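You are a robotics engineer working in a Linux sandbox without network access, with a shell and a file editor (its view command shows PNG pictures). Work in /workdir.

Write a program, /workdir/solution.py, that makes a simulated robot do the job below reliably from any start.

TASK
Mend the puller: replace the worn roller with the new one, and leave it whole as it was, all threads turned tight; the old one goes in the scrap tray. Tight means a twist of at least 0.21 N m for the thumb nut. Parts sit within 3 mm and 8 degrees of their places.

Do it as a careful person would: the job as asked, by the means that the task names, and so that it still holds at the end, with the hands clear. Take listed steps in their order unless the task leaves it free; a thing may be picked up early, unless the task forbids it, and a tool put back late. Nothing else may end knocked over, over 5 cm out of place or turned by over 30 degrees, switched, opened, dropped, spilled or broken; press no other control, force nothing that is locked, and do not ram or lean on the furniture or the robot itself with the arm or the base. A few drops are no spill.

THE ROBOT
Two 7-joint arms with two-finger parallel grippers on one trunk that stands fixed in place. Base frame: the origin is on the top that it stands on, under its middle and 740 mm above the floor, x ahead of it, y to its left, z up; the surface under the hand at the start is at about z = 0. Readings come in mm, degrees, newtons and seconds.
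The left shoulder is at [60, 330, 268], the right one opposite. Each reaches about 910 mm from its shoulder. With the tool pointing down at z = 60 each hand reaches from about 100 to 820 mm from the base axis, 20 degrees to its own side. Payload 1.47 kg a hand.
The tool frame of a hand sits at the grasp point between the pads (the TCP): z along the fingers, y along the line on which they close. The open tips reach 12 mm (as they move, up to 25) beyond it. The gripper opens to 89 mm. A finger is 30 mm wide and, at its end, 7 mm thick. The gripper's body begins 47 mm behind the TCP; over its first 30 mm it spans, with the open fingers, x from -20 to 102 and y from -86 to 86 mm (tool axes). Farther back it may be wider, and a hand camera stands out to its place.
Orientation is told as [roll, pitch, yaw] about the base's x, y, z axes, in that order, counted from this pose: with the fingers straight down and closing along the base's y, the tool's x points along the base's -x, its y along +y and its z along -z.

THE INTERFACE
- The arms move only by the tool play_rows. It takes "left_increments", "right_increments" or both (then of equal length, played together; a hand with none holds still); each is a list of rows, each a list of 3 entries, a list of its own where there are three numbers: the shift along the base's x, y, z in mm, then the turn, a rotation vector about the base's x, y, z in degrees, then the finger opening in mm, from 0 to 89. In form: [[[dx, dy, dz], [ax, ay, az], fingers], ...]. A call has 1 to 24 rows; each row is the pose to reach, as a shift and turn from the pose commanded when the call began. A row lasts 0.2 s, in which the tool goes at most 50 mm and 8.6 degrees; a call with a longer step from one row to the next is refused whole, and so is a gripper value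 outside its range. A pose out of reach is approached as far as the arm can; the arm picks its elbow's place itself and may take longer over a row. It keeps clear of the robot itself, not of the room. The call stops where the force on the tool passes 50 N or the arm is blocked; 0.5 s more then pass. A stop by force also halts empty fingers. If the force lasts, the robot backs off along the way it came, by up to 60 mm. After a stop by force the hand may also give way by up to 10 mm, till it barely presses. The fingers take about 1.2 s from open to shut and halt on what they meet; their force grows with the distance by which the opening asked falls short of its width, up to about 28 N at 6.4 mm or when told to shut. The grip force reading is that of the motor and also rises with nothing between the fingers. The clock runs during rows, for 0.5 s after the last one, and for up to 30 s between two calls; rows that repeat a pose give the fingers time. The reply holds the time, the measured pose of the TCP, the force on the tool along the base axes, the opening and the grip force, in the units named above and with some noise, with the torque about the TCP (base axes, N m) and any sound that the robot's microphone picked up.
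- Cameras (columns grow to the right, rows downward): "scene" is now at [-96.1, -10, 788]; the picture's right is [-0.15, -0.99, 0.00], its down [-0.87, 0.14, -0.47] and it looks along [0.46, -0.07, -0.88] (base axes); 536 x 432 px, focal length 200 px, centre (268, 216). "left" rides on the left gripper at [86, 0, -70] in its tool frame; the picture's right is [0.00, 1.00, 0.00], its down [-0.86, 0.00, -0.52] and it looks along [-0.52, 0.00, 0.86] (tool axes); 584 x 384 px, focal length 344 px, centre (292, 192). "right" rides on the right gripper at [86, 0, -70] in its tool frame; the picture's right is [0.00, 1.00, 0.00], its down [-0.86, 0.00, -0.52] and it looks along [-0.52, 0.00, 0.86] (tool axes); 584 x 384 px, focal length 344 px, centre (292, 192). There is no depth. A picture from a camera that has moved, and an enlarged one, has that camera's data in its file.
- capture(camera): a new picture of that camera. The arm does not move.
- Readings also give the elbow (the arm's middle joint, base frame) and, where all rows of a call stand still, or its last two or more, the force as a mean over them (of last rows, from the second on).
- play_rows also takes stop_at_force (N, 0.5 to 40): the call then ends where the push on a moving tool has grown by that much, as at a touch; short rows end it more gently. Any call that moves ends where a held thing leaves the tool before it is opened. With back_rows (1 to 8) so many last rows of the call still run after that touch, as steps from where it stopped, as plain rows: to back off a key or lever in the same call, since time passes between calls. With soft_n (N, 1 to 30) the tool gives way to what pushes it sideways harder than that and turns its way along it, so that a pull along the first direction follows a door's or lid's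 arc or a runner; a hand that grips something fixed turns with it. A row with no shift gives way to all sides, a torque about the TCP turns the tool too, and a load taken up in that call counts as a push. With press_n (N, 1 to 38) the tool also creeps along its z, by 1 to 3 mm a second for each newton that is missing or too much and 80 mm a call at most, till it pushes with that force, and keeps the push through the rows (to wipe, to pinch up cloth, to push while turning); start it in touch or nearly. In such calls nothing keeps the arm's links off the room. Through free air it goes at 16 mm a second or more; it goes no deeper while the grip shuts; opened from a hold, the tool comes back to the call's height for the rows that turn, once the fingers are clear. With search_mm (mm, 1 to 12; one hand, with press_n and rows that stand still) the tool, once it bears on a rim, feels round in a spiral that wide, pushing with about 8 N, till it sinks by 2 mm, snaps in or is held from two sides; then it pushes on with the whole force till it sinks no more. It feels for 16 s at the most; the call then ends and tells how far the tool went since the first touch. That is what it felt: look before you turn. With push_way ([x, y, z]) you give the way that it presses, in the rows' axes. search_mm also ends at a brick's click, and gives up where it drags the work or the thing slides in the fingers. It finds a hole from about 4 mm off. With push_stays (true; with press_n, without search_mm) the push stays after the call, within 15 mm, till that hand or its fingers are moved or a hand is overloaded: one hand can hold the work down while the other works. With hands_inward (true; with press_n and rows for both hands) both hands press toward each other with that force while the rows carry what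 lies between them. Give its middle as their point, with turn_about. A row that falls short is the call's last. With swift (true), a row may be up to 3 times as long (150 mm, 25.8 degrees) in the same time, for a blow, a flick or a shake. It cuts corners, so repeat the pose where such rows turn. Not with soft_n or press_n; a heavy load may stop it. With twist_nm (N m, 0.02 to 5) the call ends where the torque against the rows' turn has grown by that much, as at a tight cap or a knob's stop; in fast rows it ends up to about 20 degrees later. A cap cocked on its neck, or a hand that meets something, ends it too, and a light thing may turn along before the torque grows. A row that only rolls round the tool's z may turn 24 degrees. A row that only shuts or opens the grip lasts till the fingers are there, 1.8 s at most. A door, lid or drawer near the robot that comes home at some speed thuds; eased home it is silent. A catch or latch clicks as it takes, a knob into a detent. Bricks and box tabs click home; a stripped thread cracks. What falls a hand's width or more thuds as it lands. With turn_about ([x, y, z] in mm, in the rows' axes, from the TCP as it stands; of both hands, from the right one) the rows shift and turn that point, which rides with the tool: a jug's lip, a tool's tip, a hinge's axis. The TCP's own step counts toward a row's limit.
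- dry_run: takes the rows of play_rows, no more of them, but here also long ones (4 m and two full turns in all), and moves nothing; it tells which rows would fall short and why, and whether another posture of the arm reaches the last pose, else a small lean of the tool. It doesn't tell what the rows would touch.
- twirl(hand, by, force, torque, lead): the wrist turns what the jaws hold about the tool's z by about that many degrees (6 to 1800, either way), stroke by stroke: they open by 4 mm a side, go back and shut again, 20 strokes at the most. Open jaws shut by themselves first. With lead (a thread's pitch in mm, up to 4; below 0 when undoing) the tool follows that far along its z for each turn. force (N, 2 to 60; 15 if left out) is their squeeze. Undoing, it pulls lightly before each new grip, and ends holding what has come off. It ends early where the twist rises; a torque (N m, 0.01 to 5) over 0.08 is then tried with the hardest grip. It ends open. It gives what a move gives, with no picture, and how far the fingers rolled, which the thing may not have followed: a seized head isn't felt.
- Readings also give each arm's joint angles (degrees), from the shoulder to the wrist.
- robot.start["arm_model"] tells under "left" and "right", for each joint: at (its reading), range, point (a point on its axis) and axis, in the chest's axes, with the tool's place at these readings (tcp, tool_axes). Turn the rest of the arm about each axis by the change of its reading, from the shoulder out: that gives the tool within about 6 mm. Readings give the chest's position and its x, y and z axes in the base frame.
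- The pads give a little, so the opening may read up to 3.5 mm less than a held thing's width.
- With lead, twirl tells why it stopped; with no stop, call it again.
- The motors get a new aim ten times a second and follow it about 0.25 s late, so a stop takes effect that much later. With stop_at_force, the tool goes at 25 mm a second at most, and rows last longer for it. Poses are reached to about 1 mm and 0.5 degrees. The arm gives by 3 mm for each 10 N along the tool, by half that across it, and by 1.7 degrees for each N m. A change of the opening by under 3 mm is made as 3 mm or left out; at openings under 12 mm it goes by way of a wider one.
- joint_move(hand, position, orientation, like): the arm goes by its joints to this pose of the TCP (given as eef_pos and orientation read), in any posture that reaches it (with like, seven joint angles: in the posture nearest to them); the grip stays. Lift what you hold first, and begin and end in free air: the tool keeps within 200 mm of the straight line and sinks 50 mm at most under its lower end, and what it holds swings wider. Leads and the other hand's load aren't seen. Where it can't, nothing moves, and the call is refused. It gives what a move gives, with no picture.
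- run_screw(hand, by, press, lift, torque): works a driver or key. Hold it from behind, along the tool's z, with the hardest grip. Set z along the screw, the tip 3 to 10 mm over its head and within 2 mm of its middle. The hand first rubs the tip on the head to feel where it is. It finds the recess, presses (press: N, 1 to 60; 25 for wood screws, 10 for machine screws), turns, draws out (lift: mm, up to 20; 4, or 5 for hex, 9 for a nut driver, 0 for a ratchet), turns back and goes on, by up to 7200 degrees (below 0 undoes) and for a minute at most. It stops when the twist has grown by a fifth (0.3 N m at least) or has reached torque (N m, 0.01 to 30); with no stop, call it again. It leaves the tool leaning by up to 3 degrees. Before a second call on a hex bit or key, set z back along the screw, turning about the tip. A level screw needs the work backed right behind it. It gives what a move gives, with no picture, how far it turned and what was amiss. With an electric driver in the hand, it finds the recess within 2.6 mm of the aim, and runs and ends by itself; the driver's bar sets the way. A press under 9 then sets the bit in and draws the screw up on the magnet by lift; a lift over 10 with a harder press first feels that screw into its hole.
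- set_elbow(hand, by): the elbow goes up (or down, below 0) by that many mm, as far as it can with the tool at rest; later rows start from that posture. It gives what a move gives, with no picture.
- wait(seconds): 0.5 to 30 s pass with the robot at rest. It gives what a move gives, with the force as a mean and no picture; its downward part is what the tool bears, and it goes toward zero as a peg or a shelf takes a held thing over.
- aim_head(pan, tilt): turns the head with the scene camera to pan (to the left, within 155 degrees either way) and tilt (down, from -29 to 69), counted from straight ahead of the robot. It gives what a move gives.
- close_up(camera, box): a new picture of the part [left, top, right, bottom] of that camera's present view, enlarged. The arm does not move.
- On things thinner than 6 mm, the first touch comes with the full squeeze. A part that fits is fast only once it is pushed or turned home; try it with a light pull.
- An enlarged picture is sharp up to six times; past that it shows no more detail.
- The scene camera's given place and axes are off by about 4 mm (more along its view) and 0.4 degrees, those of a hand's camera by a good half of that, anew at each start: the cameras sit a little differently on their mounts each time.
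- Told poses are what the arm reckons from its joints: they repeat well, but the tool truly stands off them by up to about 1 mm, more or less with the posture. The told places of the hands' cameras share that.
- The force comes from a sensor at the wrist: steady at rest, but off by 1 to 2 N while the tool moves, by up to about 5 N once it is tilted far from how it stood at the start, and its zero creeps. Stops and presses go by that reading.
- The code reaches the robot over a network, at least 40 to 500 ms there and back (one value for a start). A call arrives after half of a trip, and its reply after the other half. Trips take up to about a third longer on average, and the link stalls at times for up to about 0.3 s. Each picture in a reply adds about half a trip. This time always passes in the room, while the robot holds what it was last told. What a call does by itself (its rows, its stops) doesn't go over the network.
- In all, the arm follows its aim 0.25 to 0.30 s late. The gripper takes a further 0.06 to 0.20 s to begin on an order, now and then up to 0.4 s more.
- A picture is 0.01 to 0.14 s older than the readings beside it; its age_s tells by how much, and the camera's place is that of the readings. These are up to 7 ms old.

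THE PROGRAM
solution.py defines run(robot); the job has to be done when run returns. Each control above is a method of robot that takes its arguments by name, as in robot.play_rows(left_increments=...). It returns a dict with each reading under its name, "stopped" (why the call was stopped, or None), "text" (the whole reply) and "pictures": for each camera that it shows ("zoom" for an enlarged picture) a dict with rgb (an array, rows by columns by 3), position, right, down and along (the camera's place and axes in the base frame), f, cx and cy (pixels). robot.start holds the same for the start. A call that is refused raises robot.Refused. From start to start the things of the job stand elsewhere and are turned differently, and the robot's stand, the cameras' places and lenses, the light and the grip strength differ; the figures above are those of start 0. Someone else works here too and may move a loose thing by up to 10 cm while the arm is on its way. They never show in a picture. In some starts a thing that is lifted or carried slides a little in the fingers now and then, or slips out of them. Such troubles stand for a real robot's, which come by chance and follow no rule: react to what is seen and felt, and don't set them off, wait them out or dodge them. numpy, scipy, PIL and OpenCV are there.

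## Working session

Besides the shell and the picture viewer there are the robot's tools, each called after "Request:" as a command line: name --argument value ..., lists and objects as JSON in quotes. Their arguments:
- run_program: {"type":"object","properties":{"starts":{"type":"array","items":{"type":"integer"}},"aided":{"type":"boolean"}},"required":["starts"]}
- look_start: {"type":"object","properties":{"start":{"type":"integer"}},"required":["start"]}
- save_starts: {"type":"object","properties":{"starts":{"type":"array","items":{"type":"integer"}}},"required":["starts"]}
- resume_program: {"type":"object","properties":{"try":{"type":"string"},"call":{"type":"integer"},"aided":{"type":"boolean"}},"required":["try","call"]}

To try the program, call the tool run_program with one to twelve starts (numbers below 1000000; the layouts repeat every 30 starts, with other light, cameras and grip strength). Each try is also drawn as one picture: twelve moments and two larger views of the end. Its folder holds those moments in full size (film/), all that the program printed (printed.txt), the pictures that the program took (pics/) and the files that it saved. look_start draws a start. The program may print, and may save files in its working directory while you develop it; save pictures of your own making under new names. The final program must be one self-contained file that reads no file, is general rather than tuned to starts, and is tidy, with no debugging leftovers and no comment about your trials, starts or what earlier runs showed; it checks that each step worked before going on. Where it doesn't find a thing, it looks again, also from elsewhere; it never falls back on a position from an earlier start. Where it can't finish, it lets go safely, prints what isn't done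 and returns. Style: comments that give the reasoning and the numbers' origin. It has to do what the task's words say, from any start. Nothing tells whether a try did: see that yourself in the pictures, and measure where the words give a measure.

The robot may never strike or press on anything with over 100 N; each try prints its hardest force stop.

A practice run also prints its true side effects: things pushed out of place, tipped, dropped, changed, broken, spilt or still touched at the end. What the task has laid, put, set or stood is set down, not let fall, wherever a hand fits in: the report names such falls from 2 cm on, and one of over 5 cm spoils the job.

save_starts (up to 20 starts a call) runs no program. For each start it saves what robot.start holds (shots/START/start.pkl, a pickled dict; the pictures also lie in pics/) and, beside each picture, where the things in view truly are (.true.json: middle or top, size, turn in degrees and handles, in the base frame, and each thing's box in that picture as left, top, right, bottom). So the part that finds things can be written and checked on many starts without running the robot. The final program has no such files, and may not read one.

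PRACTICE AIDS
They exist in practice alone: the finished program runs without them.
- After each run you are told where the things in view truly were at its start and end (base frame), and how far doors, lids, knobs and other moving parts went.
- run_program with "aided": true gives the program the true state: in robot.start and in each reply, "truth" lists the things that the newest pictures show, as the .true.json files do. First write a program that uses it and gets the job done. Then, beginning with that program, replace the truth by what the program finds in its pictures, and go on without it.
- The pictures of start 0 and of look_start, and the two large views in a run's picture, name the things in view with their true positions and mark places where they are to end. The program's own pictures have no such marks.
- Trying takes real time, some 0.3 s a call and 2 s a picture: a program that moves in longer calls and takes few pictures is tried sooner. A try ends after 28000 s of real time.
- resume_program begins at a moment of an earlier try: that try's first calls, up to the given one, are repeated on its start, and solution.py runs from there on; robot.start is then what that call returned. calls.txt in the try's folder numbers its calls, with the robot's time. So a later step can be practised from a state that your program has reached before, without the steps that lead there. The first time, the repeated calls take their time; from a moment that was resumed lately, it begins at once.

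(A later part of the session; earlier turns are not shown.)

```bash
cd /workdir && sed -n 421,900p src/f_job.py
```

```text
    def take(self, part, arm, *stance, doubtful):
        """Goes down on a loose part, with a last look 50 mm short; tells whether it is gripped.

        A doubtful part has just been seen from all round, but may be hidden from there, lie on
        something like the base plate, or be wedged in.
        """
        hand, grip = part.grasp(part.pose, part.form, *stance)
        arm.fingers(grip.opening)
        if arm.creep(hand.back(50), hand.axis) > 2 or not (self.look_close(arm, part) or doubtful):
            return False
        hand, grip = part.grasp(part.pose, part.form, *stance)
        arm.go(hand.back(50))
        short = arm.creep(hand, hand.axis)
        if 3 <= short < 16 and doubtful:
            arm.go(arm.aim.back(4))
            short = 0
        if short < 3 and arm.grip(grip) and doubtful and arm.feel(15 * UP, force=FIRM):
            arm.fingers(grip.opening)
        return arm.load is not None

    def pick(self, part):
        """Grips a loose part and gives the arm that holds it."""
        failed = []
        if not self.look(self.approach(part, failed)[0], part):
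            self.search(part)
        for _ in range(2 * TRIES):
            choice = self.approach(part, failed)
            arm = choice[0]
            if self.take(part, *choice, doubtful=len(failed) > 1 or isinstance(part.form, Heap)):
                part.pose = None
                return arm
            failed.append(choice)
            arm.go(above(arm.aim))
            self.search(part)
        raise Failure(f"the {part.name} cannot be picked up")

    def set_down(self, arm, hand):
        """Lowers the load till it rests, and lets go; not if something holds it up early.

        A load may have slid down in the fingers, and a heap's underside is only guessed.
        """
        grip = arm.load
        doubt = 35 if isinstance(grip.form, Heap) else 0
        if arm.creep(hand.raised(12), UP) > 3 + doubt or arm.sink(hand, 12, 5 + doubt) > 15 + doubt:
            return False
        pose = arm.pose * grip.held
        grip.part.form = grip.form
        grip.part.pose = Pose.level(*pose.at[:2], grip.form.height, pose.yaw)
        arm.let_go()
        return True

    def put_down(self, arm):
        """Sets the load on a free place of the bench, if may be one that it gets to low down."""
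        for flattest in (60, 60, 45):
            places, tried = self.free_places(arm, arm.load, flattest), []
            for detour, hand in itertools.product((25, PARKED), places):
                if all(gap(hand.at, other.at) > 30 or abs(wrap(hand.yaw - other.yaw)) > 30
                       for other in tried):
                    way = self.way(arm, hand.raised(CLEAR))
                    if way[0].at[2] < max(hand.at[2] + CLEAR, arm.aim.at[2]) + detour:
                        tried.append(hand)
                        if arm.follow(way, hand) and self.set_down(arm, hand):
                            return
            arm.park()      # its usual posture may do better
        raise Failure(f"there is no room to put the {arm.load.part.name} down")

    def fetch(self, part):
        """Gets the part into a final grip, by way of a free place on the bench where need be."""
        for _ in range(TRIES):
            arm = self.pick(part) if part.pose else self.lift_off(part)
            if self.is_final(arm, arm.load):
                return arm
            self.put_down(arm)
        raise Failure(f"the {part.name} cannot be got into a good grip")

    # ---- taking apart

    def reach_down(self, part, yaw):
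        """Brings the open fingers round a part in the puller, and gives the grip."""
        arm = self.main
        place = Pose.level(*(self.puller * part.seat).at, yaw).raised(part.lift)
        hand, grip = part.grasp(place, part.shape)
        self.travel(arm, hand.at_height(HOVER))
        arm.fingers(grip.opening)
        arm.go(hand.raised(45))
        if arm.sink(hand, 5) > 2.5:
            raise Failure(f"the fingers do not get round the {part.name}")
        return grip

    def regrip(self, nut, wrist, height):
        """Lets the nut go, swings the hand back and grips again, height over the nut's seat."""
        arm = self.main
        hand, grip = nut.grasp(arm.hand_at((self.puller * nut.seat).at + height * UP, wrist), NUT)
        arm.fingers(grip.width + 10)
        if abs(wrist - arm.wrist(arm.aim)) > 3:
            arm.roll(wrist - arm.wrist(arm.aim), hand.at[2] - arm.aim.at[2])
        if np.linalg.norm(arm.aim.at - hand.at) > 0.3 or arm.aim.tilt > 0.3:
            arm.go(hand)
        if not arm.grip(grip):
            raise Dropped(nut)

    def unscrew(self, nut):
        """Turns the nut off in strokes, the hand rising with the thread, till a pull frees it."""
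        arm = self.main
        self.reach_down(nut, arm.hand_at((self.puller * nut.seat).at, STROKE_FROM).yaw)
        height = min(nut.lift, THREAD)
        for stroke in range(25):    # 10 strokes do if the fingers never slip
            self.regrip(nut, STROKE_FROM, height)
            if stroke or height < THREAD - 1:   # one that has fallen back on needs only the pull
                arm.roll(STROKE, STROKE_RISE)
                if abs(arm.read("moment")[2]) < 0.1:    # else it is still fast and they slipped
                    height = min(height + STROKE_RISE, THREAD + 0.5)
            if height > THREAD - 1:
                before = arm.read("contact_force")[2]
                arm.play([np.r_[2.5 * UP, 0, 0, 0]])    # against the thread that makes 8 N
                if before - arm.read("contact_force")[2] < 3 and self.draw_off(arm):
                    return
        raise Failure("a thumb nut does not come off")

    def draw_off(self, arm):
        """Draws the load up, giving way to its pins; tells whether it has come clear of them."""
        clear = CLEAR + arm.load.form.height - arm.load.held.at[2]
        for _ in range(TRIES):
            if not arm.feel((clear - arm.aim.at[2]) * UP):
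                return True
            arm.give_way()
        return False

    def lift_off(self, part):
        """Grips a part in the puller, lifts it out and gives the arm that holds it."""
        arm = self.main
        if part.shape is NUT:
            self.unscrew(part)
        elif not arm.grip(self.reach_down(part, arm.along(self.puller).yaw)):
            raise Dropped(part)
        elif not self.draw_off(arm):
            raise Failure(f"the {part.name} sticks")
        return arm

    def take_off(self, part):
        """Takes a part out of the puller; one that has slipped and leans on it is moved away."""
        if part.pose is None:
            self.put_down(self.lift_off(part))
        elif isinstance(part.form, Heap):
            self.put_down(self.pick(part))
        if part is self.bridge:
            self.kept_free = []

    def in_tray(self, part):
        middle = part.pose.back(-part.form.height / 2).at
        return np.all(np.abs(self.tray.pose.inverse().place(middle)[:2]) < TRAY.body[0, :2])

    def see_tray(self, arm):
        """Hovers over the tray's middle, wherever someone may have pushed it."""
        for _ in range(TRIES):
            hand = arm.along(self.tray.pose.at_height(HOVER))
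            self.travel(arm, hand)
            if not self.look(arm, self.tray):
                self.locate(self.tray)
            elif gap(self.tray.pose.at, hand.at) < 12:
                return
        raise Failure("the scrap tray cannot be reached")

    def scrap(self, worn):
        """Sets the worn roller in the tray, and sees that the tray is still round it."""
        for _ in range(TRIES):
            try:
                arm = self.fetch(worn)
            except Failure:
                if worn.pose and self.in_tray(worn):    # it has slipped in, out of the fingers' way
                    return
                raise
            self.see_tray(arm)
            floor = arm.aim.at_height(TRAY_FLOOR + arm.load.form.height - arm.load.held.at[2])
            if not self.set_down(arm, floor):
                self.put_down(arm)
            self.see_tray(arm)
            if self.in_tray(worn):
                return
        raise Failure("the worn roller cannot be set in the tray")

    # ---- putting together

    def in_hand(self, arm):
        """Measures anew how the load sits in the fingers; gives its pose, or None if not seen."""
        view, grip = arm.view(), arm.load
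        guess = view.hand * grip.held
        if grip.form is not BRIDGE:
            view = enlarge(self.robot, arm.side, view, guess.raised(-3), grip.form.radius + 10)
        pose = fit_height(view, grip.form, guess, range(-12, 13, 3), IN_FINGERS)
        if pose:
            pose = grip.form.turned_like(pose, guess)
            grip.held = view.hand.inverse() * pose
        return pose

    def offer(self, part):
        """Fetches a part and lines it up over its pins; gives the hand's pose for its seat."""
        over = PIN_TOPS[part.shape] + 14 - ((self.puller * part.seat).at[2] - part.shape.height)
        for _ in range(TRIES):
            arm = self.fetch(part)
            easy = (arm.hand_at((self.puller * part.seat).at, STROKE_FROM + STROKE)
                    if part.shape is NUT else arm.along(self.puller))
            seat = part.shape.turned_like(self.puller * part.seat, easy)
            hand = seat * arm.load.held.inverse()
            self.travel(arm, hand.at_height(CLEAR + part.shape.height - arm.load.held.at[2]))
            arm.sink(hand.raised(over))
            for _ in range(3):
                pose = self.in_hand(arm)
                if pose is None:
                    break
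                miss = seat.at - pose.at
                turn = wrap(seat.yaw - pose.yaw) if part.shape.symmetry else 0
                hand = Pose.level(*(arm.aim.at + miss), arm.aim.yaw + turn)
                if gap(miss, ORIGIN.at) < 1.2:          # a third of that is this landing's scatter
                    return Pose(hand.at - 0.3 * miss * [1, 1, 0], hand.turn)
                arm.go(hand.raised(over))
            self.put_down(arm)          # it has tilted in the fingers: grip it afresh
            self.search(part)
        raise Failure(f"the {part.name} keeps sliding in the fingers")

    def lower(self, seated, height, nudges, slow, beyond=0.0, force=TOUCH):
        """Lowers the load over its pins, to that height above the hand's pose for its seat.

        Where it is held up, and has not just slid in the fingers, it is lifted and nudged.
        """
        arm, goal = self.main, seated.raised(height)
        arm.go(goal.at_height(arm.aim.at[2]))
        for nudge in nudges:
            if arm.sink(goal, slow, beyond, force=force) < 2:
                return
            seen = self.height_on_pins(arm.view(), arm.load.part)
            if seen is not None and seen < height + 1.5:
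                return
            arm.go(arm.aim.raised(3), goal.nudged(nudge).at_height(arm.aim.at[2] + 3))
        self.draw_off(arm)
        raise Failure(f"the {arm.load.part.name} does not go down")

    def check_seated(self, part):
        """One view gives a height to 2 mm; a part that hangs on its pins is 7 mm high or more."""
        height = self.inspect(part)
        if height is None:
            self.search(part)
        if height is None or height > 4:
            raise Failure(f"the {part.name} is not in its seat")

    def fit_roller(self, roller):
        hand = self.offer(roller)
        self.lower(hand, 55, SHIFTS, 15)                # over the shaft's tip
        self.lower(hand, 10, TWISTS, 18, force=FIRM)    # onto the hexagon, its lowest 20 mm
        self.main.sink(hand, 10, 3, force=FIRM)
        self.main.let_go()
        self.check_seated(roller)

    def fit_bridge(self, bridge):
        self.lower(self.offer(bridge), 0, SHIFTS, 30, 3)
        self.main.let_go()
        self.check_seated(bridge)

    def screw_on(self, nut):
        arm, height = self.main, THREAD
        self.lower(self.offer(nut), THREAD, SHIFTS, 15, 3)
        for _ in range(25):
            stopped = arm.roll(-STROKE, -STROKE_RISE, twist_nm=0.1)
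            height = max(height - STROKE_RISE, 0)
            if stopped:
                seen = self.height_on_pins(arm.view(), nut)
                if seen is not None and seen < 2:
                    return self.tighten(arm, nut)
            self.regrip(nut, STROKE_FROM + STROKE, height)
        raise Failure("a thumb nut does not screw down")

    def tighten(self, arm, nut):
        for torque in TORQUES:
            self.regrip(nut, 240, 0)
            arm.reply = self.robot.twirl(hand=arm.side, by=90, force=28, torque=torque, lead=PITCH)
            arm.aim, arm.opening = arm.pose, float(arm.read("grip_width"))
            if "rose to the torque" in arm.reply["text"]:
                return arm.let_go()
        raise Failure("a thumb nut does not get tight")

    # ---- the whole

    def empty_hands(self):
        """Lets go of what is held: in place if it is on its pins, else on the bench."""
        for arm in self.arms:
            if arm.load:
                part, pose = arm.load.part, arm.pose * arm.load.held
                if gap(pose.at, (self.puller * part.seat).at) < 4 \
                        and pose.at[2] - part.shape.height < PIN_TOPS[part.shape] - 4:
                    arm.let_go()
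                    self.inspect(part)
                else:
                    self.put_down(arm)
            arm.fingers(arm.opening or 64)
            arm.rise()

    def attempt(self, step, *parts):
        """Does a step, and begins it again from the state that a mishap has left."""
        failures, lost, failed = 0, None, False
        for _ in range(2 * TRIES):
            try:
                self.empty_hands()
                for arm in self.arms if failed else ():
                    arm.park()          # that gives it its usual posture back
                if lost and self.inspect(lost) is None:     # else it has dropped onto its pins
                    self.search(lost)
                lost, failed = None, False
                return step(*parts)
            except Dropped as dropped:
                lost = dropped.part
            except (Failure, self.robot.Refused):
                failures, failed = failures + 1, True
                if failures == 3:
                    raise
        raise Failure("things keep slipping out of the fingers")

    def steps(self):
        first, second = self.nuts
        return [("find the parts", self.survey),
                ("take the first nut off", self.take_off, first),
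                ("take the second nut off", self.take_off, second),
                ("take the bridge off", self.take_off, self.bridge),
                ("put the worn roller in the tray", self.scrap, self.worn),
                ("fit the new roller", self.fit_roller, self.new),
                ("fit the bridge", self.fit_bridge, self.bridge),
                ("screw the first nut tight", self.screw_on, first),
                ("screw the second nut tight", self.screw_on, second)]


def run(robot):
    job = Job(robot)
    steps = job.steps()
    try:
        while steps:
            job.attempt(*steps[0][1:])
            steps.pop(0)
        print("The puller is mended.")
    except (Failure, robot.Refused) as trouble:
        print(f"Stopped, as {trouble}. Not done: " + "; ".join(step[0] for step in steps))
    for wind_up in [job.empty_hands] + [arm.park for arm in job.arms]:
        try:
            wind_up()
        except (Failure, Dropped, robot.Refused) as trouble:
            print(f"The hands are not clear: {trouble}")
```

```bash
cd /workdir && cat src/d_vision.py; cat build.sh; cat /tmp/ed.py; ls dev
```

```text
# ------------------------------------------------------------------------------ seeing

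# Hue from and to (degrees) and least saturation; the bench's saturation stays under 0.25.
COLOURS = {"blue": (195, 235, 0.40), "brass": (32, 66, 0.40), "red": (-15, 24, 0.33)}
# How far a fit may leave its guess (standard deviations of shift and turn); 0 holds it fixed.
STANDING = np.array([20, 20, 0, 0, 0, 20.0])
IN_FINGERS = np.array([3, 1, 5, 0, 0, 10.0])
ON_PINS = np.array([0.3, 0.3, 5, 0, 0, 10.0])
SEEN = 0.7      # share of the outline met: 0.8 or more by a true part, under 0.6 by other things
BENCH = np.array([[-100, -600], [780, 600]])            # the corners of what the arms reach
MOUNT_ERROR = np.array([3, 3, 3, 0.3, 0.3, 0.3])        # as told for the hand cameras
# A hand camera's told place and axes in the hand's frame.
CAMERA = Pose(np.array([-86, 0, 70.4]), Rotation.from_euler("xz", [148.85, 90], degrees=True))


class View:
    """A picture and its camera; mount corrects the camera by a shift and turn in its own axes."""

    def __init__(self, picture, mount=np.zeros(6)):
        self.picture, self.mount = picture, mount
        self.rgb = np.ascontiguousarray(picture["rgb"], np.uint8)
        axes = np.array([picture[key] for key in ("right", "down", "along")], float)
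        self.eye = np.array(picture["position"], float) + mount[:3] @ axes
        self.axes = Rotation.from_rotvec(mount[3:], degrees=True).as_matrix() @ axes
        self.f = picture["f"]
        self.centre = np.array([picture["cx"], picture["cy"]]) - 0.5    # pixel middles are whole
        self.size = np.array(self.rgb.shape[1::-1])

    @property
    def hand(self):
        """The pose of the hand that carries this camera. Unlike the arm's reading, which strays
        by up to 1.5 mm with the posture, it is rigid with the picture."""
        axes = np.array([self.picture[key] for key in ("right", "down", "along")], float)
        told = Pose(np.array(self.picture["position"], float), Rotation.from_matrix(axes.T))
        return told * CAMERA.inverse()

    def project(self, points):
        local = (np.asarray(points, float) - self.eye) @ self.axes.T
        return local[..., :2] / np.maximum(local[..., 2:], 1.0) * self.f + self.centre

    def at_height(self, pixel, z):
        ray = np.append((np.asarray(pixel) - self.centre) / self.f, 1.0) @ self.axes
        return self.eye + ray * (z - self.eye[2]) / min(ray[2], -1e-3)

    def scale(self, points):
        """Pixels to the millimetre at these points."""
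        return self.f / np.maximum((points - self.eye) @ self.axes[2], 1.0)

    def shows(self, pixels):
        return np.all((pixels > 2) & (pixels < self.size - 3), axis=-1)

    def sample(self, pixels, blur=0.7):
        image = cv2.GaussianBlur(self.rgb.astype(np.float32), (0, 0), blur)
        return cv2.remap(image, pixels.astype(np.float32), None, cv2.INTER_LINEAR,
                         borderMode=cv2.BORDER_REPLICATE)

    def mask(self, colour, known=()):
        """The pixels of that colour, but for those of known things, given by points round each."""
        low, high, saturation = COLOURS[colour]
        h, s, v = cv2.split(cv2.cvtColor(self.rgb.astype(np.float32) / 255, cv2.COLOR_RGB2HSV))
        mask = ((h - low) % 360 < high - low) & (s > saturation) & (v > 0.13)
        for points in known:
            mask &= ~self.cover(points)
        return mask

    def cover(self, points):
        """The pixels inside the hull of these points."""
        inside = np.zeros(self.rgb.shape[:2], np.uint8)
        pixels = np.clip(self.project(points), -5000, 5000).astype(np.int32)
        return cv2.fillConvexPoly(inside, cv2.convexHull(pixels), 1) > 0

    def share(self, shape, pose, margin=0):
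        """How much of the part's silhouette has its colour, less how much of the margin has."""
        mask, inside = self.mask(shape.colour), self.cover(pose.place(shape.body))
        side = 2 * int(margin * self.scale(pose.at)) + 1
        around = (cv2.dilate(inside.astype(np.uint8), np.ones((side, side))) > 0) & ~inside
        return (mask[inside].sum() - 2 * mask[around].sum()) / max(inside.sum(), 1)

    def hits(self, mask, points):
        """Whether each point is seen within the mask."""
        pixels = self.project(points)
        u, v = np.clip(np.round(pixels).astype(int), 0, self.size - 1).T
        return mask[v, u] & self.shows(pixels)

    def apart(self, a, b):
        """How far apart two points seem, in mm at the first."""
        return np.linalg.norm(self.project(a) - self.project(b)) / self.scale(a)


def find_edges(view, outline, pose, reach):
    """Looks across each edge sample, up to reach mm, for the picture's nearest strong edge.

    Gives the edges' pixels, the directions of search and whether an edge was found.
    """
    points = pose.place(outline[:, :3])
    pixels = view.project(points)
    along = view.project(points + 0.1 * pose.turn.apply(outline[:, 3:])) - pixels
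    along /= np.linalg.norm(along, axis=1, keepdims=True) + 1e-9
    across = along[:, ::-1] * [1, -1]
    span = np.maximum(reach * view.scale(points), 2.0)
    ticks = np.linspace(-1, 1, 41)
    path = pixels[:, None] + (span[:, None] * ticks)[..., None] * across[:, None]
    blur = max(0.7, np.median(span) / 12)
    profile = view.sample(path, blur)
    slope = np.linalg.norm(profile[:, 2:] - profile[:, :-2], axis=2) * 10 / span[:, None]
    peak = (slope[:, 1:-1] >= slope[:, :-2]) & (slope[:, 1:-1] > slope[:, 2:])
    # The root keeps a faint edge in the right place ahead of a strong one farther off.
    best = np.argmax(peak * np.sqrt(slope[:, 1:-1]) * np.exp(-1.5 * ticks[2:-2] ** 2), axis=1)
    rows = np.arange(len(best))
    before, top, after = (slope[rows, best + k] for k in range(3))
    between = np.clip(0.5 * (after - before) / np.maximum(2 * top - before - after, 1e-6), -1, 1)
    offset = span * (ticks[best + 2] + between / 20)
    pixels += offset[:, None] * across
    # An edge of something else runs askew, so the picture changes along the outline as well.
    ends = view.sample(pixels[:, None] + [[-0.5], [0.5]] * along[:, None], blur)
    askew = np.linalg.norm(ends[:, 1] - ends[:, 0], axis=1) > 0.5 * top
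    found = peak[rows, best] & (top > 3.0) & ~askew         # grain gives slopes up to 2
    return pixels, across, found & view.shows(pixels)


def fit(views, shape, guess, freedom, mount_freedom=np.zeros(6), reaches=(3, 2, 1.2, 0.8, 0.8)):
    """Moves the part (and, if let, the camera's mount) till its outline lies on the edges seen.

    Gives the pose, the mount and the share of the outline in view that met an edge.
    """
    sigma = np.r_[freedom, mount_freedom]
    free = np.flatnonzero(sigma)
    state = np.zeros(12)

    def scene(state):
        return (guess * ORIGIN.nudged(state[:6]),
                [View(view.picture, view.mount + state[6:]) for view in views])

    def misfit(state):
        pose, moved = scene(state)
        return np.concatenate([
            ((view.project(pose.place(outline[:, :3])) - pixels) * across).sum(1)
            for view, outline, (pixels, across, _) in zip(moved, outlines, edges)])

    for reach in reaches:
        pose, moved = scene(state)
        outlines = [shape.outline(pose.inverse().place(view.eye)) for view in moved]
        edges = [find_edges(view, outline, pose, reach) for view, outline in zip(moved, outlines)]
        found = np.concatenate([edge[2] for edge in edges])
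        slack = np.concatenate([
            np.maximum(0.25 * reach * view.scale(pose.place(outline[:, :3])), 0.5)
            for view, outline in zip(moved, outlines)])
        for _ in range(3):
            miss = misfit(state) / slack
            slopes = np.stack([(misfit(state + 0.01 * np.eye(12)[k]) / slack - miss) / 0.01
                               for k in free], 1)
            weight = found / (1 + miss ** 2) ** 2       # stray edges count for little
            normal = (slopes.T * weight) @ slopes + np.diag(sigma[free] ** -2.0)
            state[free] -= np.linalg.solve(normal, slopes.T @ (weight * miss)
                                           + state[free] / sigma[free] ** 2)
    pose, moved = scene(state)
    shown = np.concatenate([view.shows(edge[0]) for view, edge in zip(moved, edges)])
    met = found & (np.abs(misfit(state)) < 2 * slack)
    # A part that is mostly out of the picture must not pass on the rest.
    return pose, moved[0].mount, met.sum() / max(shown.sum(), 0.6 * len(shown))


def fit_height(view, shape, guess, rises, freedom):
    """The pose of a part that may be higher than guessed by any of the rises; None if not seen."""
    fits = [fit([view], shape.top, guess.raised(rise), freedom) for rise in rises]
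    pose, _, quality = max(fits, key=lambda result: result[2])
    return pose if quality > SEEN else None


def propose(view, shape, near, reach, count=6):
    """Likely poses of a part whose face lies in the plane of near, within reach of it.

    The picture is redrawn square-on to that plane, where the outline has one size throughout.
    There the directions of its edges are matched, which glare and colour cast leave alone, and
    with less weight the colour inside it.
    """
    step = max(shape.radius / 50, reach / 150, 0.7)
    eye = near.inverse().place(view.eye)
    yaws = np.arange(0, shape.symmetry or 1, np.degrees(2.5 * step / shape.radius))
    outlines = []
    for yaw in yaws:
        outline = shape.outline(spin(-yaw).apply(eye))
        # Edges off the plane are drawn where the camera sees them against it.
        starts, ends = (spin(yaw).apply(outline[:, :3] + k * outline[:, 3:]) - eye
                        for k in (0, 0.1))
        starts, ends = (eye[:2] - p[:, :2] * eye[2] / p[:, 2:] for p in (starts, ends))
        along = (ends - starts) @ [1, 1j]
        wanted = -along ** 2 / np.abs(along) / np.abs(along).sum()  # each counts by its length
        outlines.append((np.round(starts / step).astype(np.int32), wanted))
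    rim = max(np.abs(cells).max() for cells, _ in outlines) + 2
    half = int(reach / step) + rim
    x, y = np.meshgrid(*[np.arange(-half, half + 1) * step] * 2)
    points = near.place(np.c_[x.ravel(), y.ravel(), np.zeros(x.size)])
    pixels = view.project(points).reshape(*x.shape, 2)
    coloured = view.hits(view.mask(shape.colour), points).reshape(x.shape).astype(np.float32)
    weight = np.maximum(cv2.dilate(coloured, np.ones((7, 7))), 0.4)     # its own edges count most
    image = view.sample(pixels, max(0.7, 0.5 * step * view.scale(near.at)))
    slope = (cv2.Sobel(image, -1, 1, 0) + 1j * cv2.Sobel(image, -1, 0, 1)) / 8
    doubled = (slope ** 2).sum(2)       # the doubled angle is the same for both signs of an edge
    doubled *= weight * view.shows(pixels) / (np.abs(doubled) + 6.0 ** 2)
    features = np.dstack([doubled.real, doubled.imag, coloured]).astype(np.float32)
    features = cv2.GaussianBlur(features, (0, 0), 0.8)
    scores = []
    for cells, wanted in outlines:
        template = np.zeros((2 * rim + 1, 2 * rim + 1, 3), np.float32)
        cv2.fillConvexPoly(template, cv2.convexHull(cells + rim), (0, 0, 1))
        template[..., 2] -= template[..., 2].mean()     # a wide patch of it counts for nothing
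        template *= 0.3 / template.clip(0).sum()
        np.add.at(template[..., :2], (cells[:, 1] + rim, cells[:, 0] + rim),
                  np.c_[wanted.real, wanted.imag])
        scores.append(cv2.matchTemplate(features, template, cv2.TM_CCORR))
    scores, poses = np.array(scores), []
    for _ in range(count):
        k, v, u = np.unravel_index(np.argmax(scores), scores.shape)
        poses.append(near * Pose.level(*(np.array([u, v]) - (half - rim)) * step, 0, yaws[k]))
        for other in np.flatnonzero(np.abs(wrap(yaws - yaws[k], shape.symmetry or 1)) <= 30):
            cv2.circle(scores[other], (int(u), int(v)), int(10 / step) + 1, -1, -1)
    return poses


def recognise(view, forms, near, reach, accept):
    """The part's form and pose, or None; near is a pose of the first form.

    Glare can bleach a top face, and knurls blur the outline of a nut on its side, so edges and
    colour make up for each other. A nut's forms share many edges; the true one meets most.
    """
    found = []
    for form in forms:
        for guess in propose(view, form, near.raised(form.height - forms[0].height), reach):
            if not form.lies or view.share(form, guess) > 0.2:
                pose, _, quality = fit([view], form, guess, STANDING)
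                colour = view.share(form, pose, 5)
                if quality + 0.3 * max(colour, 0) > 0.83 and accept(view, form, pose):
                    met = (quality - 0.5) * len(form.outline(pose.inverse().place(view.eye)))
                    found.append((met / 50 + colour, (form, pose)))
                    break
    return max(found, key=lambda entry: entry[0])[1] if found else None


def carve(views, shape, near, known):
    """The heap near there that has the part's colour from all sides, and its pose; or None."""
    points = np.mgrid[-120:121:3, -120:121:3, 2:150:3].reshape(3, -1).T + near.at * [1, 1, 0]
    votes = 0
    for view in views:
        side = int(7 * view.scale(near.at)) | 1             # fills in bores and glints
        mask = cv2.morphologyEx(view.mask(shape.colour, known).astype(np.uint8), cv2.MORPH_CLOSE,
                                np.ones((side, side))) > 0
        votes = votes + view.hits(mask, points)
    for needed in range(len(views), 1, -1):                 # the puller may hide it from one side
        cloud = points[votes >= needed]
        if len(cloud) * 3 ** 3 > 4000:                      # half a nut's volume
            cloud = cloud[np.linalg.norm(cloud - np.median(cloud, 0), axis=1) < shape.radius + 20]
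            if len(cloud) * 3 ** 3 > 4000:
                middle = cloud.mean(0)
                x, y = np.linalg.eigh(np.cov(cloud[:, :2].T))[1][:, 1]      # its long way
                pose = Pose.level(*middle, np.degrees(np.arctan2(y, x)))
                body = pose.inverse().place(cloud[::len(cloud) // 200 + 1])
                half = -body[:, 2].min()
                return Heap(shape.colour, None, body - half * UP, 180), pose.raised(half)
    return None


def patches(view, shape, top, known):
    """Places on the bench that show the part's colour, the likeliest in size first."""
    mask = view.mask(shape.colour, known).astype(np.uint8)
    _, _, stats, middles = cv2.connectedComponentsWithStats(cv2.dilate(mask, np.ones((3, 3))))
    found = []
    for area, middle in zip(stats[1:, cv2.CC_STAT_AREA], middles[1:]):
        at = view.at_height(middle, top - shape.height / 2)
        if area > 12 and BENCH[0, 0] < at[0] < BENCH[1, 0] and abs(at[1]) < BENCH[1, 1]:
            pose = Pose.level(at[0], at[1], top)
            ratio = area / max(view.cover(pose.place(shape.body)).sum(), 1)
            if 0.12 < ratio < 5:
                found.append((abs(np.log(ratio)), pose))
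    return [pose for _, pose in sorted(found, key=lambda entry: entry[0])]


def redness(view, roller, depth):
    """How much is red of the roller's side that faces the camera, this far under its top."""
    eye = roller.inverse().place(view.eye)
    facing = np.degrees(np.arctan2(eye[1], eye[0]))
    side = roller.place(arc(22, -depth, start=facing - 50, sweep=100)[:, :3])
    return view.hits(view.mask("red"), side).mean()


def find_leaflet(view):
    """The middle of the leaflet's foot, with y pointing behind it; None if there is none.

    Paper is warmer in tint than the bench. Drawn onto the bench's plane, the leaflet's patch
    has the foot as its nearest long side.
    """
    step = 3.0
    x, y = np.meshgrid(np.arange(0, 900, step), np.arange(-600, 600, step))
    image = view.sample(view.project(np.dstack([x, y, 0 * x]))) + 1
    bench = np.median(image[(x > 100) & (x < 450) & (np.abs(y) < 350)], 0)
    r, g, b = np.moveaxis(image / bench, 2, 0)
    paper = (r > 1.07 * g) & (g > 0.95) & (np.abs(b / g - 1) < 0.18)
    _, labels, stats, middles = cv2.connectedComponentsWithStats(paper.astype(np.uint8))
    area = stats[:, cv2.CC_STAT_AREA] * step ** 2 * (middles[:, 0] * step > 400)    # not an arm
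    area[0] = 0
    if area.max() < 150 ** 2:
        return None
    inside = labels == np.argmax(area)
    hull = cv2.convexHull(np.c_[x[inside], y[inside]].astype(np.float32))
    corners = cv2.approxPolyDP(hull, 12, True)[:, 0]
    sides = [(a, b) for a, b in zip(corners, np.roll(corners, -1, 0)) if gap(a, b) > 150]
    a, b = sorted(min(sides, key=lambda side: side[0][0] + side[1][0]), key=lambda p: -p[1])
    return Pose.level(*(a + b) / 2, 0, np.degrees(np.arctan2(*(b - a)[::-1])))
#!/bin/bash
cd /workdir
cat src/[a-z]_*.py > solution.py
[ "$1" != final ] && cat dev/harness.py >> solution.py
[ -n "$2" ] && cat $2 >> solution.py
python -c "import ast;ast.parse(open('solution.py').read())" && wc -l solution.py
python dev/lint.py
def sub(path, old, new, count=1):
    path='/workdir/src/'+path if '/' not in path else path
    s=open(path).read(); assert old in s, (path, old); open(path,'w').write(s.replace(old,new,count))
def between(path, a, b, new):
    path='/workdir/src/'+path if '/' not in path else path
    s=open(path).read(); i=s.index(a); j=s.index(b,i+1); open(path,'w').write(s[:i]+new+s[j:])
ev.py
exp_fk.py
exp_jam.py
exp_nip.py
exp_nut.py
exp_plate.py
fk.py
harness.py
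inject.py
io_.py
lg.sh
lint.py
m1.py
marg.py
mounts.pkl
plan.py
reg.py
right.py
slips.py
t1.py
t10.py
t11.py
t2.py
t3.py
t4.py
t5.py
t6.py
t7.py
t8.py
t9.py
tilt.py
v.py
```

```bash
cd /workdir && cat dev/exp_jam.py; echo ------; cat dev/harness.py 2>/dev/null | head -120; cat dev/lg.sh; dev/lg.sh 037_start59 168 200 230
```

```text
def _run(robot):
    job = Job(robot)
    job.main = arm = job.arms[1]
    job.puller, arm.mount, nut = Pose.level(280.42, 9.73, 94, 89.9), np.array([1.11, 0.13, -2.7, -0.03, 0.14, 0.1]), job.nuts[0]
    job.tray.form, job.tray.pose = TRAY, Pose.level(308, -257, 40, 86)
    job.new.form, job.new.pose = ROLLER, Pose.level(345, 281, 60, 0)
    job.leaflet = Pose.level(465, -73, 0, -73.4)
    arm.opening = 64.0
    if arm.read("grip_width") < 35:
        arm.opening = 0.0
        _, arm.load = nut.grasp(arm.hand_at((job.puller * nut.seat).at + THREAD * UP, STROKE_FROM), NUT)
        if job.draw_off(arm): print("free at once"); return
        nut.lift = THREAD
        job.reach_down = lambda *a: None
    else:
        print("inspect", job.inspect(nut))
    job.attempt(job.take_off, nut) if not arm.load else job.put_down(job.lift_off(nut))
    job.search(nut)
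------


# ======================================================== development harness (not in the final file)
import time as _time, traceback as _tb
np.set_printoptions(precision=2, suppress=True, linewidth=200)
_log = open("log.txt", "w")
_S = {"n": 0, "t": 0.0, "truth": {}, "job": None}
def _L(*a):
    print("%4d %6.1f" % (_S["n"], _S["t"]), *a, file=_log, flush=True)
def _fmt(x):
    if isinstance(x, Pose): return "<%.2f %.2f %.2f y%.1f t%.1f>" % (*x.at, x.yaw, x.tilt)
    if isinstance(x, Arm): return x.side
    if isinstance(x, Part): return x.name
    if isinstance(x, Shape): return {NUT: "NUT", ROLLER: "ROLLER", BRIDGE: "BRIDGE", PULLER: "PULLER", TRAY: "TRAY", FORMS[NUT][2]: "UPSIDE", FORMS[NUT][1]: "EDGE", FORMS[ROLLER][1]: "LYING"}.get(x, type(x).__name__ + x.colour)
    if isinstance(x, (tuple, list)): return "(" + " ".join(map(_fmt, x)) + ")"
    if isinstance(x, float): return "%.2f" % x
    if isinstance(x, View): return "view"
    if isinstance(x, Grip): return "grip" + _fmt((x.form, x.held, float(x.width)))
    if isinstance(x, Job): return ""
    if callable(x): return "fn"
    if isinstance(x, np.ndarray) and x.size > 6: return "array"
    return str(x)
class _Spy:
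    def __init__(s, robot): s._r = robot; s.start = robot.start; s.Refused = robot.Refused
    def __getattr__(s, name):
        f = getattr(s._r, name)
        def call(**k):
            _S["n"] += 1
            try: r = f(**k)
            except s.Refused as e:
                _L("  REFUSED", name, e); raise
            _S["t"] = r.get("t", _S["t"])
            side = k.get("hand") or ("left" if "left_increments" in k else "right" if "right_increments" in k else None)
            opts = {a: b for a, b in k.items() if not a.endswith("increments")}
            if name == "dry_run":
                _L("  dry", side, r["text"][:220].replace("\n", " "))
            elif side and side + "_eef_pos" in r:
                rows = k.get(side + "_increments")
                extra = [l[:150] for l in r["text"].split("\n") if not l.startswith(("t:", "left_", "right_", "chest", "head pan", "left joints", "right joints"))]
                _L("  ", name[:4], side[0], "%d %s %s %g" % (len(rows), np.round(rows[-1][0], 1).tolist(), np.round(rows[-1][1], 1).tolist(), rows[-1][2]) if rows else "", opts or "",
                   "->", r[side + "_eef_pos"], r[side + "_orientation"], "F", r[side + "_contact_force"], "M", r[side + "_moment"][2],
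                   "w", r[side + "_grip_width"], "j137", [round(r[side + "_joint angles"][i]) for i in (0, 2, 6)], extra or "")
            else:
                _L("  ", name, opts, "; ".join("%s %s y%s t%s" % (t["name"], t["centre"], t["yaw"], t["tilt"]) for t in r.get("truth", [])
                   if "centre" in t and _S["truth"].get((t["name"], tuple(t["centre"]))) != (t["yaw"], t["tilt"])))
                for t in r.get("truth", []):
                    if "centre" in t: _S["truth"][t["name"], tuple(t["centre"])] = (t["yaw"], t["tilt"])
            return r
        return call
def _wrap(owner, name, enter=False):
    f = getattr(owner, name) if owner else globals()[name]
    def g(*a, **k):
        if enter: _L(">>", name, _fmt(a))
        try: r = f(*a, **k)
        except Exception as e:
            _L("!!", name, type(e).__name__, _fmt((e.part,) if isinstance(e, Dropped) else e.args)); raise
        if name == "fit": _L("   fit", _fmt(a[1]), _fmt(r[0]), "q%.2f" % r[2], r[1] if len(a) > 4 else "")
        elif name == "go": _L("   land", a[0].pose.at - a[-1].at)
        elif r is not None: _L("<<", name, _fmt(a), "=", _fmt(r))
        return r
    if owner: setattr(owner, name, g)
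    else: globals()[name] = g
for _n in ("fit", "find_leaflet", "recognise", "carve"): _wrap(None, _n)
for _n in ("go", "sink", "creep"): _wrap(Arm, _n)
for _n, _f in list(vars(Job).items()):
    if callable(_f) and _n not in ("__init__", "steps", "along", "on_leaflet", "could_be", "pillars", "use", "regrip", "way", "above", "travel", "free_places", "empty_hands", "attempt", "is_final", "others", "sightings", "visit", "overview"):
        _wrap(Job, _n, _n not in ("look", "look_close", "in_hand", "height_on_pins", "in_tray"))
_run = run
def run(robot):
    try: _run(_Spy(robot))
    except Exception:
        _L(_tb.format_exc()); print(_tb.format_exc()[-600:])
    print("t=%.0f calls=%d" % (_S["t"], _S["n"]))
#!/bin/bash
# lg.sh RUN FROM TO [width]
awk -v a=$2 -v b=$3 '$1>=a && $1<=b' /workdir/runs/$1/log.txt | sed -e 's/, / /g' -e 's/\.0\([] ]\)/\1/g' -e "s/'stop_at_force': 4/SF/" -e 's/the force on the tool changed[^]]*/TOUCH/' -e 's/  */ /g' | cut -c1-${4:-200}
 168 347.4 play r 2 [0 0 87.4] [0 0 0] 0 {SF.0} -> [229.1 33.3 89.5] [0.4 0.1 -90.1] F [0.6 -0.1 -0.6] M 0.01 w 43.2 j137 [-32 98 -27] ["stopped in row 1 (right hand): TOUCH]
 169 348.4 play r 1 [0.1 -0 0] [0 0 0] 0 -> [229.2 33.2 89.4] [0.4 0.1 -90.1] F [0.1 0 -0.8] M 0.01 w 43.2 j137 [-32 98 -27] 
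 170 349.6 play r 2 [0 0 85.5] [0 0 0] 0 {SF.0} -> [229.8 32.8 92.6] [0.1 0.1 -90.1] F [0.5 0.2 -1] M 0 w 43.2 j137 [-30 95 -23] ["stopped in row 1 (right hand): TOUCH]
 171 350.6 play r 1 [0.1 0 0] [0 0 0] 0 -> [229.5 32.8 92.3] [0.2 0 -90.1] F [-0.1 0 -1.1] M 0 w 43.2 j137 [-30 95 -23] 
 172 354.6 play r 2 [0 0 82.4] [0 0 0] 0 {SF.0} -> [230 32.9 176.2] [0.1 0.1 -90.1] F [0.1 -0.3 -0.8] M 0 w 43.2 j137 [-49 117 -7] 
 172 354.6 << draw_off ( right) = True
 172 354.6 << lift_off ( worn roller) = right
 172 354.6 << fetch ( worn roller) = right
 172 354.6 >> see_tray ( right)
 173 355.5 play r 1 [0 -0 5] [0 -0 -0] 0 -> [229.6 33.6 180.8] [0.1 0 -90.1] F [-0.2 0 -0.9] M 0 w 43.2 j137 [-49 118 -7] 
 174 360.3 play r 20 [26.5 -291.2 -0.2] [-0.1 0.1 -4] 0 -> [255.5 -257.7 180.3] [0 -0.2 -94.3] F [-0.1 0.2 -0.8] M 0 w 43.2 j137 [-105 137 -22] 
 174 360.3 land [-0.83 0.4 0.3 ]
 175 360.3 capture {'camera': 'right'} 
 175 360.3 fit TRAY <259.50 -262.62 40.00 y85.7 t0.0> q0.85 
 175 360.3 << recognise (view (TRAY) <256.33 -258.10 40.00 y85.9 t0.0> 130 fn) = (TRAY <259.50 -262.62 40.00 y85.7 t0.0>)
 175 360.3 << look ( right scrap tray) = True
 175 360.3 >> set_down ( right <256.08 -257.98 57.00 y-94.2 t0.1>)
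 176 365.3 play r 18 [-0 -0 -31.1] [0 0 0] 0 {SF.0} -> [256.1 -257.8 149] [0 -0.1 -94.3] F [-0.4 0 -1.1] M 0.01 w 43.2 j137 [-107 132 -22] 
 176 365.3 << sink (right <256.08 -257.98 149.00 y-94.2 t0.1> 40) = 0.00
 177 370.2 play r 18 [-0 -0 -40] [0 0 0] 0 {SF.0} -> [256.6 -257.8 109.5] [0 -0.1 -94.3] F [-0.2 -0.1 -0.8] M 0 w 43.2 j137 [-94 116 -10] 
 177 370.2 << sink (right <256.08 -257.98 109.00 y-94.2 t0.1> 40) = 0.50
 178 372.5 play r 18 [-0 -0 -40] [0 0 0] 0 {SF.0} -> [256.3 -257.6 100.2] [0 -0.1 -94.2] F [-0.2 0.1 -0.6] M 0.01 w 43.2 j137 [-88 112 -6] ["right hand out of reach approached as far as the arm can: row 6 (row 6: the arm would mee
 178 372.5 << sink (right <256.08 -257.98 69.00 y-94.2 t0.1> 40) = 31.20
 178 372.5 << creep (right <256.08 -257.98 69.00 y-94.2 t0.1> [0. 0. 1.]) = 31.20
 178 372.5 << set_down ( right <256.08 -257.98 57.00 y-94.2 t0.1>) = False
 178 372.5 >> put_down ( right)
 179 372.5 dry right every row is in reach
 180 374.7 play r 4 [0 0 74.8] [-0 0 -0] 0 -> [256.1 -257.7 175.6] [0 -0.1 -94.2] F [-0.1 -0.1 -1] M 0 w 43.2 j137 [-84 131 -6] 
 181 378.1 play r 13 [63.8 197.6 -0.2] [0.1 -0 -39.7] 0 -> [320.2 -60 174.8] [-0.1 0 -133.7] F [-0.2 -0.3 -1.2] M 0 w 43.2 j137 [-46 111 46] 
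 181 378.1 land [ 0.2 0. -0.2]
 181 378.1 >> set_down ( right <320.00 -60.00 53.00 y-133.9 t0.0>)
 182 382.4 play r 18 [-0 -0 -29.9] [0 0 0] 0 {SF.0} -> [320.1 -60.4 144.9] [-0.1 0 -133.7] F [-0.4 0.1 -0.8] M 0.01 w 43.2 j137 [-46 106 47] 
 182 382.4 << sink (right <320.00 -60.00 145.00 y-133.9 t0.0> 40) = -0.10
 183 386.8 play r 18 [-0 -0 -40] [0 0 0] 0 {SF.0} -> [320.1 -60.3 105.4] [-0.1 0 -133.7] F [-0.2 -0.2 -0.7] M 0.01 w 43.2 j137 [-45 100 49] 
 183 386.8 << sink (right <320.00 -60.00 105.00 y-133.9 t0.0> 40) = 0.40
 184 391.1 play r 18 [-0 -0 -40] [0 0 0] 0 {SF.0} -> [320.3 -60.6 64.9] [-0.1 0 -133.7] F [-0.5 0.2 -0.8] M 0.01 w 43.2 j137 [-44 93 50] 
 184 391.1 << sink (right <320.00 -60.00 65.00 y-133.9 t0.0> 40) = -0.10
 184 391.1 << creep (right <320.00 -60.00 65.00 y-133.9 t0.0> [0. 0. 1.]) = -0.10
 185 394.9 play r 17 [-0 -0 -17] [0 0 0] 0 {SF.0} -> [319.7 -60.5 54] [-0.1 0 -133.7] F [-0.3 -0.6 0.5] M 0.01 w 43.2 j137 [-43 91 50] ["stopped in row 15 (right hand): TOUCH]
 186 395.9 play r 1 [-0 -0.1 0] [0 0 0] 0 -> [319.7 -60.5 54] [-0.1 0 -133.7] F [-0.5 -0.6 0.4] M 0.01 w 43.2 j137 [-43 91 50] 
 187 397.3 play r 6 [-0 -0 -6] [0 0 0] 0 {SF.0} -> [319.7 -60.5 54] [-0.1 0 -133.7] F [-0.5 -0.4 0.5] M 0.01 w 43.2 j137 [-43 91 50] ["stopped in row 4 (right hand): TOUCH]
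 187 397.3 << sink (right <320.00 -60.00 53.00 y-133.9 t0.0> 12 5) = 1.00
 188 398.6 play r 1 [0 0 0] [0 0 0] 56 -> [319.7 -60.5 53.9] [-0.1 0 -133.7] F [-0.4 -0.1 0.3] M 0.01 w 55.4 j137 [-43 91 50] 
 189 400.1 play r 4 [0 0 126] [0 0 0] 56 -> [320.2 -60.5 180.7] [-0.1 0.1 -133.7] F [0.1 0.2 0.3] M 0.01 w 55.4 j137 [-47 112 46] 
 189 400.1 << set_down ( right <320.00 -60.00 53.00 y-133.9 t0.0>) = True
 189 400.1 >> see_tray ( right)
 190 402.7 play r 8 [-60.2 -202.1 0] [-0 -0.1 39.4] 56 -> [259.1 -262.5 179.3] [0 0.1 -94.4] F [-0.2 -0.2 0] M 0.01 w 55.4 j137 [-85 131 -7] 
 190 402.7 land [-0.4 0.12 -0.7 ]
 191 402.7 capture {'camera': 'right'} 
 191 402.7 fit TRAY <259.43 -259.86 40.00 y85.8 t0.0> q1.00 
 191 402.7 << recognise (view (TRAY) <259.50 -262.62 40.00 y85.7 t0.0> 130 fn) = (TRAY <259.43 -259.86 40.00 y85.8 t0.0>)
 191 402.7 << look ( right scrap tray) = True
 191 402.7 << in_tray ( worn roller) = False
 191 402.7 >> fetch ( worn roller)
 191 402.7 >> pick ( worn roller)
 191 402.7 >> approach ( worn roller ())
 192 402.7 dry right every row is in reach
 193 406.1 play r 8 [60.3 202.1 0.2] [-0 0 -39.4] 56 -> [320.3 -59.5 180] [0.1 -0.1 -133.9] F [-0.3 0.3 0.3] M 0 w 55.4 j137 [-46 111 46] 
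 193 406.1 land [0.59 1.01 0. ]
 193 406.1 << approach ( worn roller ()) = (right 0 0 0)
 194 406.1 capture {'camera': 'right'} 
 194 406.1 fit ROLLER <318.95 -60.83 60.00 y-134.8 t0.0> q0.99 
 194 406.1 fit LYING <312.42 -74.95 44.00 y-58.4 t0.0> q0.60 
 194 406.1 fit LYING <304.75 -70.14 44.00 y-24.5 t0.0> q0.56 
 194 406.1 fit LYING <309.23 -61.06 44.00 y-23.8 t0.0> q0.52 
 194 406.1 fit LYING <318.83 -61.96 44.00 y30.7 t0.0> q0.49 
 194 406.1 fit LYING <306.67 -70.67 44.00 y19.8 t0.0> q0.39 
 194 406.1 fit LYING <310.17 -74.83 44.00 y-121.5 t0.0> q0.43 
 194 406.1 << recognise (view (ROLLER LYING) <319.71 -60.51 60.00 y-133.7 t0.0> 130 fn) = (ROLLER <318.95 -60.83 60.00 y-134.8 t0.0>)
 195 406.1 close_up {'camera': 'right' 'box': [227 97 371 192]} 
 195 406.1 fit Shapered <319.02 -60.70 60.00 y-138.8 t0.0> q0.86 
 195 406.1 << look ( right worn roller) = True
 195 406.1 >> approach ( worn roller ())
 196 406.1 dry right every row is in reach
 197 409.2 play r 1 [-0.9 -0.5 0] [0 -0 -5] 56 -> [318.6 -60.5 179.4] [-0.1 0 -138.9] F [-0.3 -0.1 0.2] M 0.01 w 55.4 j137 [-47 111 51] 
 197 409.2 land [-0.42 0.2 -0.6 ]
 197 409.2 << approach ( worn roller ()) = (right 0 0 0)
 197 409.2 >> take ( worn roller right 0 0 0)
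 198 413.5 play r 18 [-0 -0 -36.8] [0 0 0] 56 {SF.0} -> [319.6 -60.7 142.7] [-0.1 0 -138.8] F [-0.3 -0.2 0.3] M 0.01 w 55.4 j137 [-47 106 52] 
 198 413.5 << sink (right <319.02 -60.70 143.00 y-138.8 t0.0> 40) = -0.30
 199 417.9 play r 18 [-0 -0 -40] [0 0 0] 56 {SF.0} -> [319.7 -60.8 102.8] [-0.1 0 -138.8] F [-0.3 -0.1 0] M 0.01 w 55.4 j137 [-46 99 53] 
 199 417.9 << sink (right <319.02 -60.70 103.00 y-138.8 t0.0> 40) = -0.20
 199 417.9 << creep (right <319.02 -60.70 103.00 y-138.8 t0.0> [0. 0. 1.]) = -0.20
 200 417.9 capture {'camera': 'right'} 
 200 417.9 fit ROLLER <318.75 -60.45 60.00 y-133.9 t0.0> q0.95 
 200 417.9 << recognise (view (ROLLER) <319.02 -60.70 60.00 y-138.8 t0.0> 10 fn) = (ROLLER <318.75 -60.45 60.00 y-133.9 t0.0>)
 200 417.9 << look_close ( right worn roller) = True
```

```bash
cd /workdir && grep -l "would meet" runs/03[17]*/log.txt runs/029*/log.txt | xargs -n1 dirname; for f in runs/029*/log.txt runs/031*/log.txt runs/037*/log.txt; do grep -H "would meet" $f | grep -v " dry " | sed -e 's/, / /g' -e 's/  */ /g' | awk '{print}' | sed -e 's/runs.//' -e 's/.log.txt//' -e 's/{.*} ->//' -e 's/F \[.*j137/j137/' | cut -c1-200; done | head -40
```

```text
runs/031_start48
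runs/031_start52
runs/031_start55
runs/031_start58
runs/037_start59
runs/037_start62
runs/037_start66
runs/037_start67
runs/029_start39
runs/029_start46
029_start39: 479 984.9 play r 20 [-0.0 -0.0 -127.0] [0.0 0.0 0.0] 0  [174.4 40.4 118.3] [-0.2 64.8 -107.1] j137 [20 66 -148] ["right hand out of reach approached as far as the arm can: row 1 (row 1: t
031_start48: 177 359.4 play r 18 [-0.0 -0.0 -40.0] [0.0 0.0 0.0] 0  [257.3 -259.6 99.3] [0.1 -0.1 -94.0] j137 [-88 112 -6] ["right hand out of reach approached as far as the arm can: row 6 (row 6: the
031_start48: 210 432.1 play r 18 [-0.0 -0.0 -40.0] [0.0 0.0 0.0] 0  [259.2 -259.8 97.8] [0.2 -0.1 -93.4] j137 [-89 111 -8] ["right hand out of reach approached as far as the arm can: row 7 (row 7: the
031_start48: 240 502.9 play r 18 [-0.0 -0.0 -40.0] [0.0 0.0 0.0] 0  [260.0 -260.0 97.6] [0.1 0.0 -93.7] j137 [-90 111 -8] ["right hand out of reach approached as far as the arm can: row 7 (row 7: the 
031_start48: 272 575.3 play r 18 [-0.0 -0.0 -40.0] [0.0 0.0 0.0] 0  [259.7 -260.4 95.1] [-0.3 -0.4 -93.4] j137 [-88 111 -8] ["right hand out of reach approached as far as the arm can: row 8 (row 8: th
031_start48: 302 646.2 play r 18 [-0.0 -0.0 -40.0] [0.0 0.0 0.0] 0  [259.5 -258.2 97.5] [0.1 -0.2 -93.5] j137 [-89 111 -8] ["right hand out of reach approached as far as the arm can: row 7 (row 7: the
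031_start48: 332 716.9 play r 18 [-0.0 -0.0 -40.0] [0.0 0.0 0.0] 0  [259.1 -257.5 96.1] [0.1 -0.1 -93.5] j137 [-88 111 -8] ["right hand out of reach approached as far as the arm can: row 8 (row 8: the
037_start59: 178 372.5 play r 18 [-0.0 -0.0 -40.0] [0.0 0.0 0.0] 0  [256.3 -257.6 100.2] [0.0 -0.1 -94.2] j137 [-88 112 -6] ["right hand out of reach approached as far as the arm can: row 6 (row 6: th
037_start59: 210 445.8 play r 18 [-0.0 -0.0 -40.0] [0.0 0.0 0.0] 0  [260.0 -260.2 97.7] [0.1 0.1 -94.4] j137 [-89 111 -7] ["right hand out of reach approached as far as the arm can: row 7 (row 7: the 
037_start59: 240 516.0 play r 18 [-0.0 -0.0 -40.0] [0.0 0.0 0.0] 0  [259.1 -259.1 98.1] [0.1 0.0 -94.3] j137 [-90 112 -7] ["right hand out of reach approached as far as the arm can: row 7 (row 7: the 
037_start59: 270 585.9 play r 18 [-0.0 -0.0 -40.0] [0.0 0.0 0.0] 0  [259.1 -259.3 97.9] [0.1 0.2 -94.1] j137 [-89 111 -8] ["right hand out of reach approached as far as the arm can: row 7 (row 7: the 
037_start59: 320 687.9 play r 18 [-0.0 -0.0 -40.0] [0.0 0.0 0.0] 0  [259.8 -258.9 95.5] [-0.2 0.0 -94.4] j137 [-88 111 -7] ["right hand out of reach approached as far as the arm can: row 8 (row 8: the
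037_start59: 351 758.7 play r 18 [-0.0 -0.0 -40.0] [0.0 0.0 0.0] 0  [259.7 -259.1 97.7] [0.0 0.0 -94.3] j137 [-89 111 -7] ["right hand out of reach approached as far as the arm can: row 7 (row 7: the 
037_start66: 195 383.1 play r 18 [-0.0 -0.0 -40.0] [0.0 0.0 0.0] 0  [258.8 -261.3 97.7] [0.1 -0.1 -93.8] j137 [-89 112 -8] ["right hand out of reach approached as far as the arm can: row 7 (row 7: the
037_start66: 229 463.8 play r 18 [-0.0 -0.0 -40.0] [0.0 0.0 0.0] 0  [259.1 -260.5 97.9] [0.0 0.0 -93.8] j137 [-90 111 -8] ["right hand out of reach approached as far as the arm can: row 7 (row 7: the 
037_start66: 261 543.2 play r 18 [-0.0 -0.0 -40.0] [0.0 0.0 0.0] 0  [258.7 -263.1 99.8] [0.0 0.1 -93.8] j137 [-90 112 -8] ["right hand out of reach approached as far as the arm can: row 6 (row 6: the 
037_start66: 293 622.1 play r 18 [-0.0 -0.0 -40.0] [0.0 0.0 0.0] 0  [258.6 -262.8 99.9] [0.1 0.0 -93.8] j137 [-91 112 -9] ["right hand out of reach approached as far as the arm can: row 6 (row 6: the 
037_start67: 171 340.4 play r 17 [-0.0 -0.0 -17.0] [0.0 0.0 0.0] 0  [256.6 -206.5 57.9] [-0.2 0.2 -94.5] j137 [-80 98 2] ["right hand out of reach approached as far as the arm can: row 14 (row 14: the
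```

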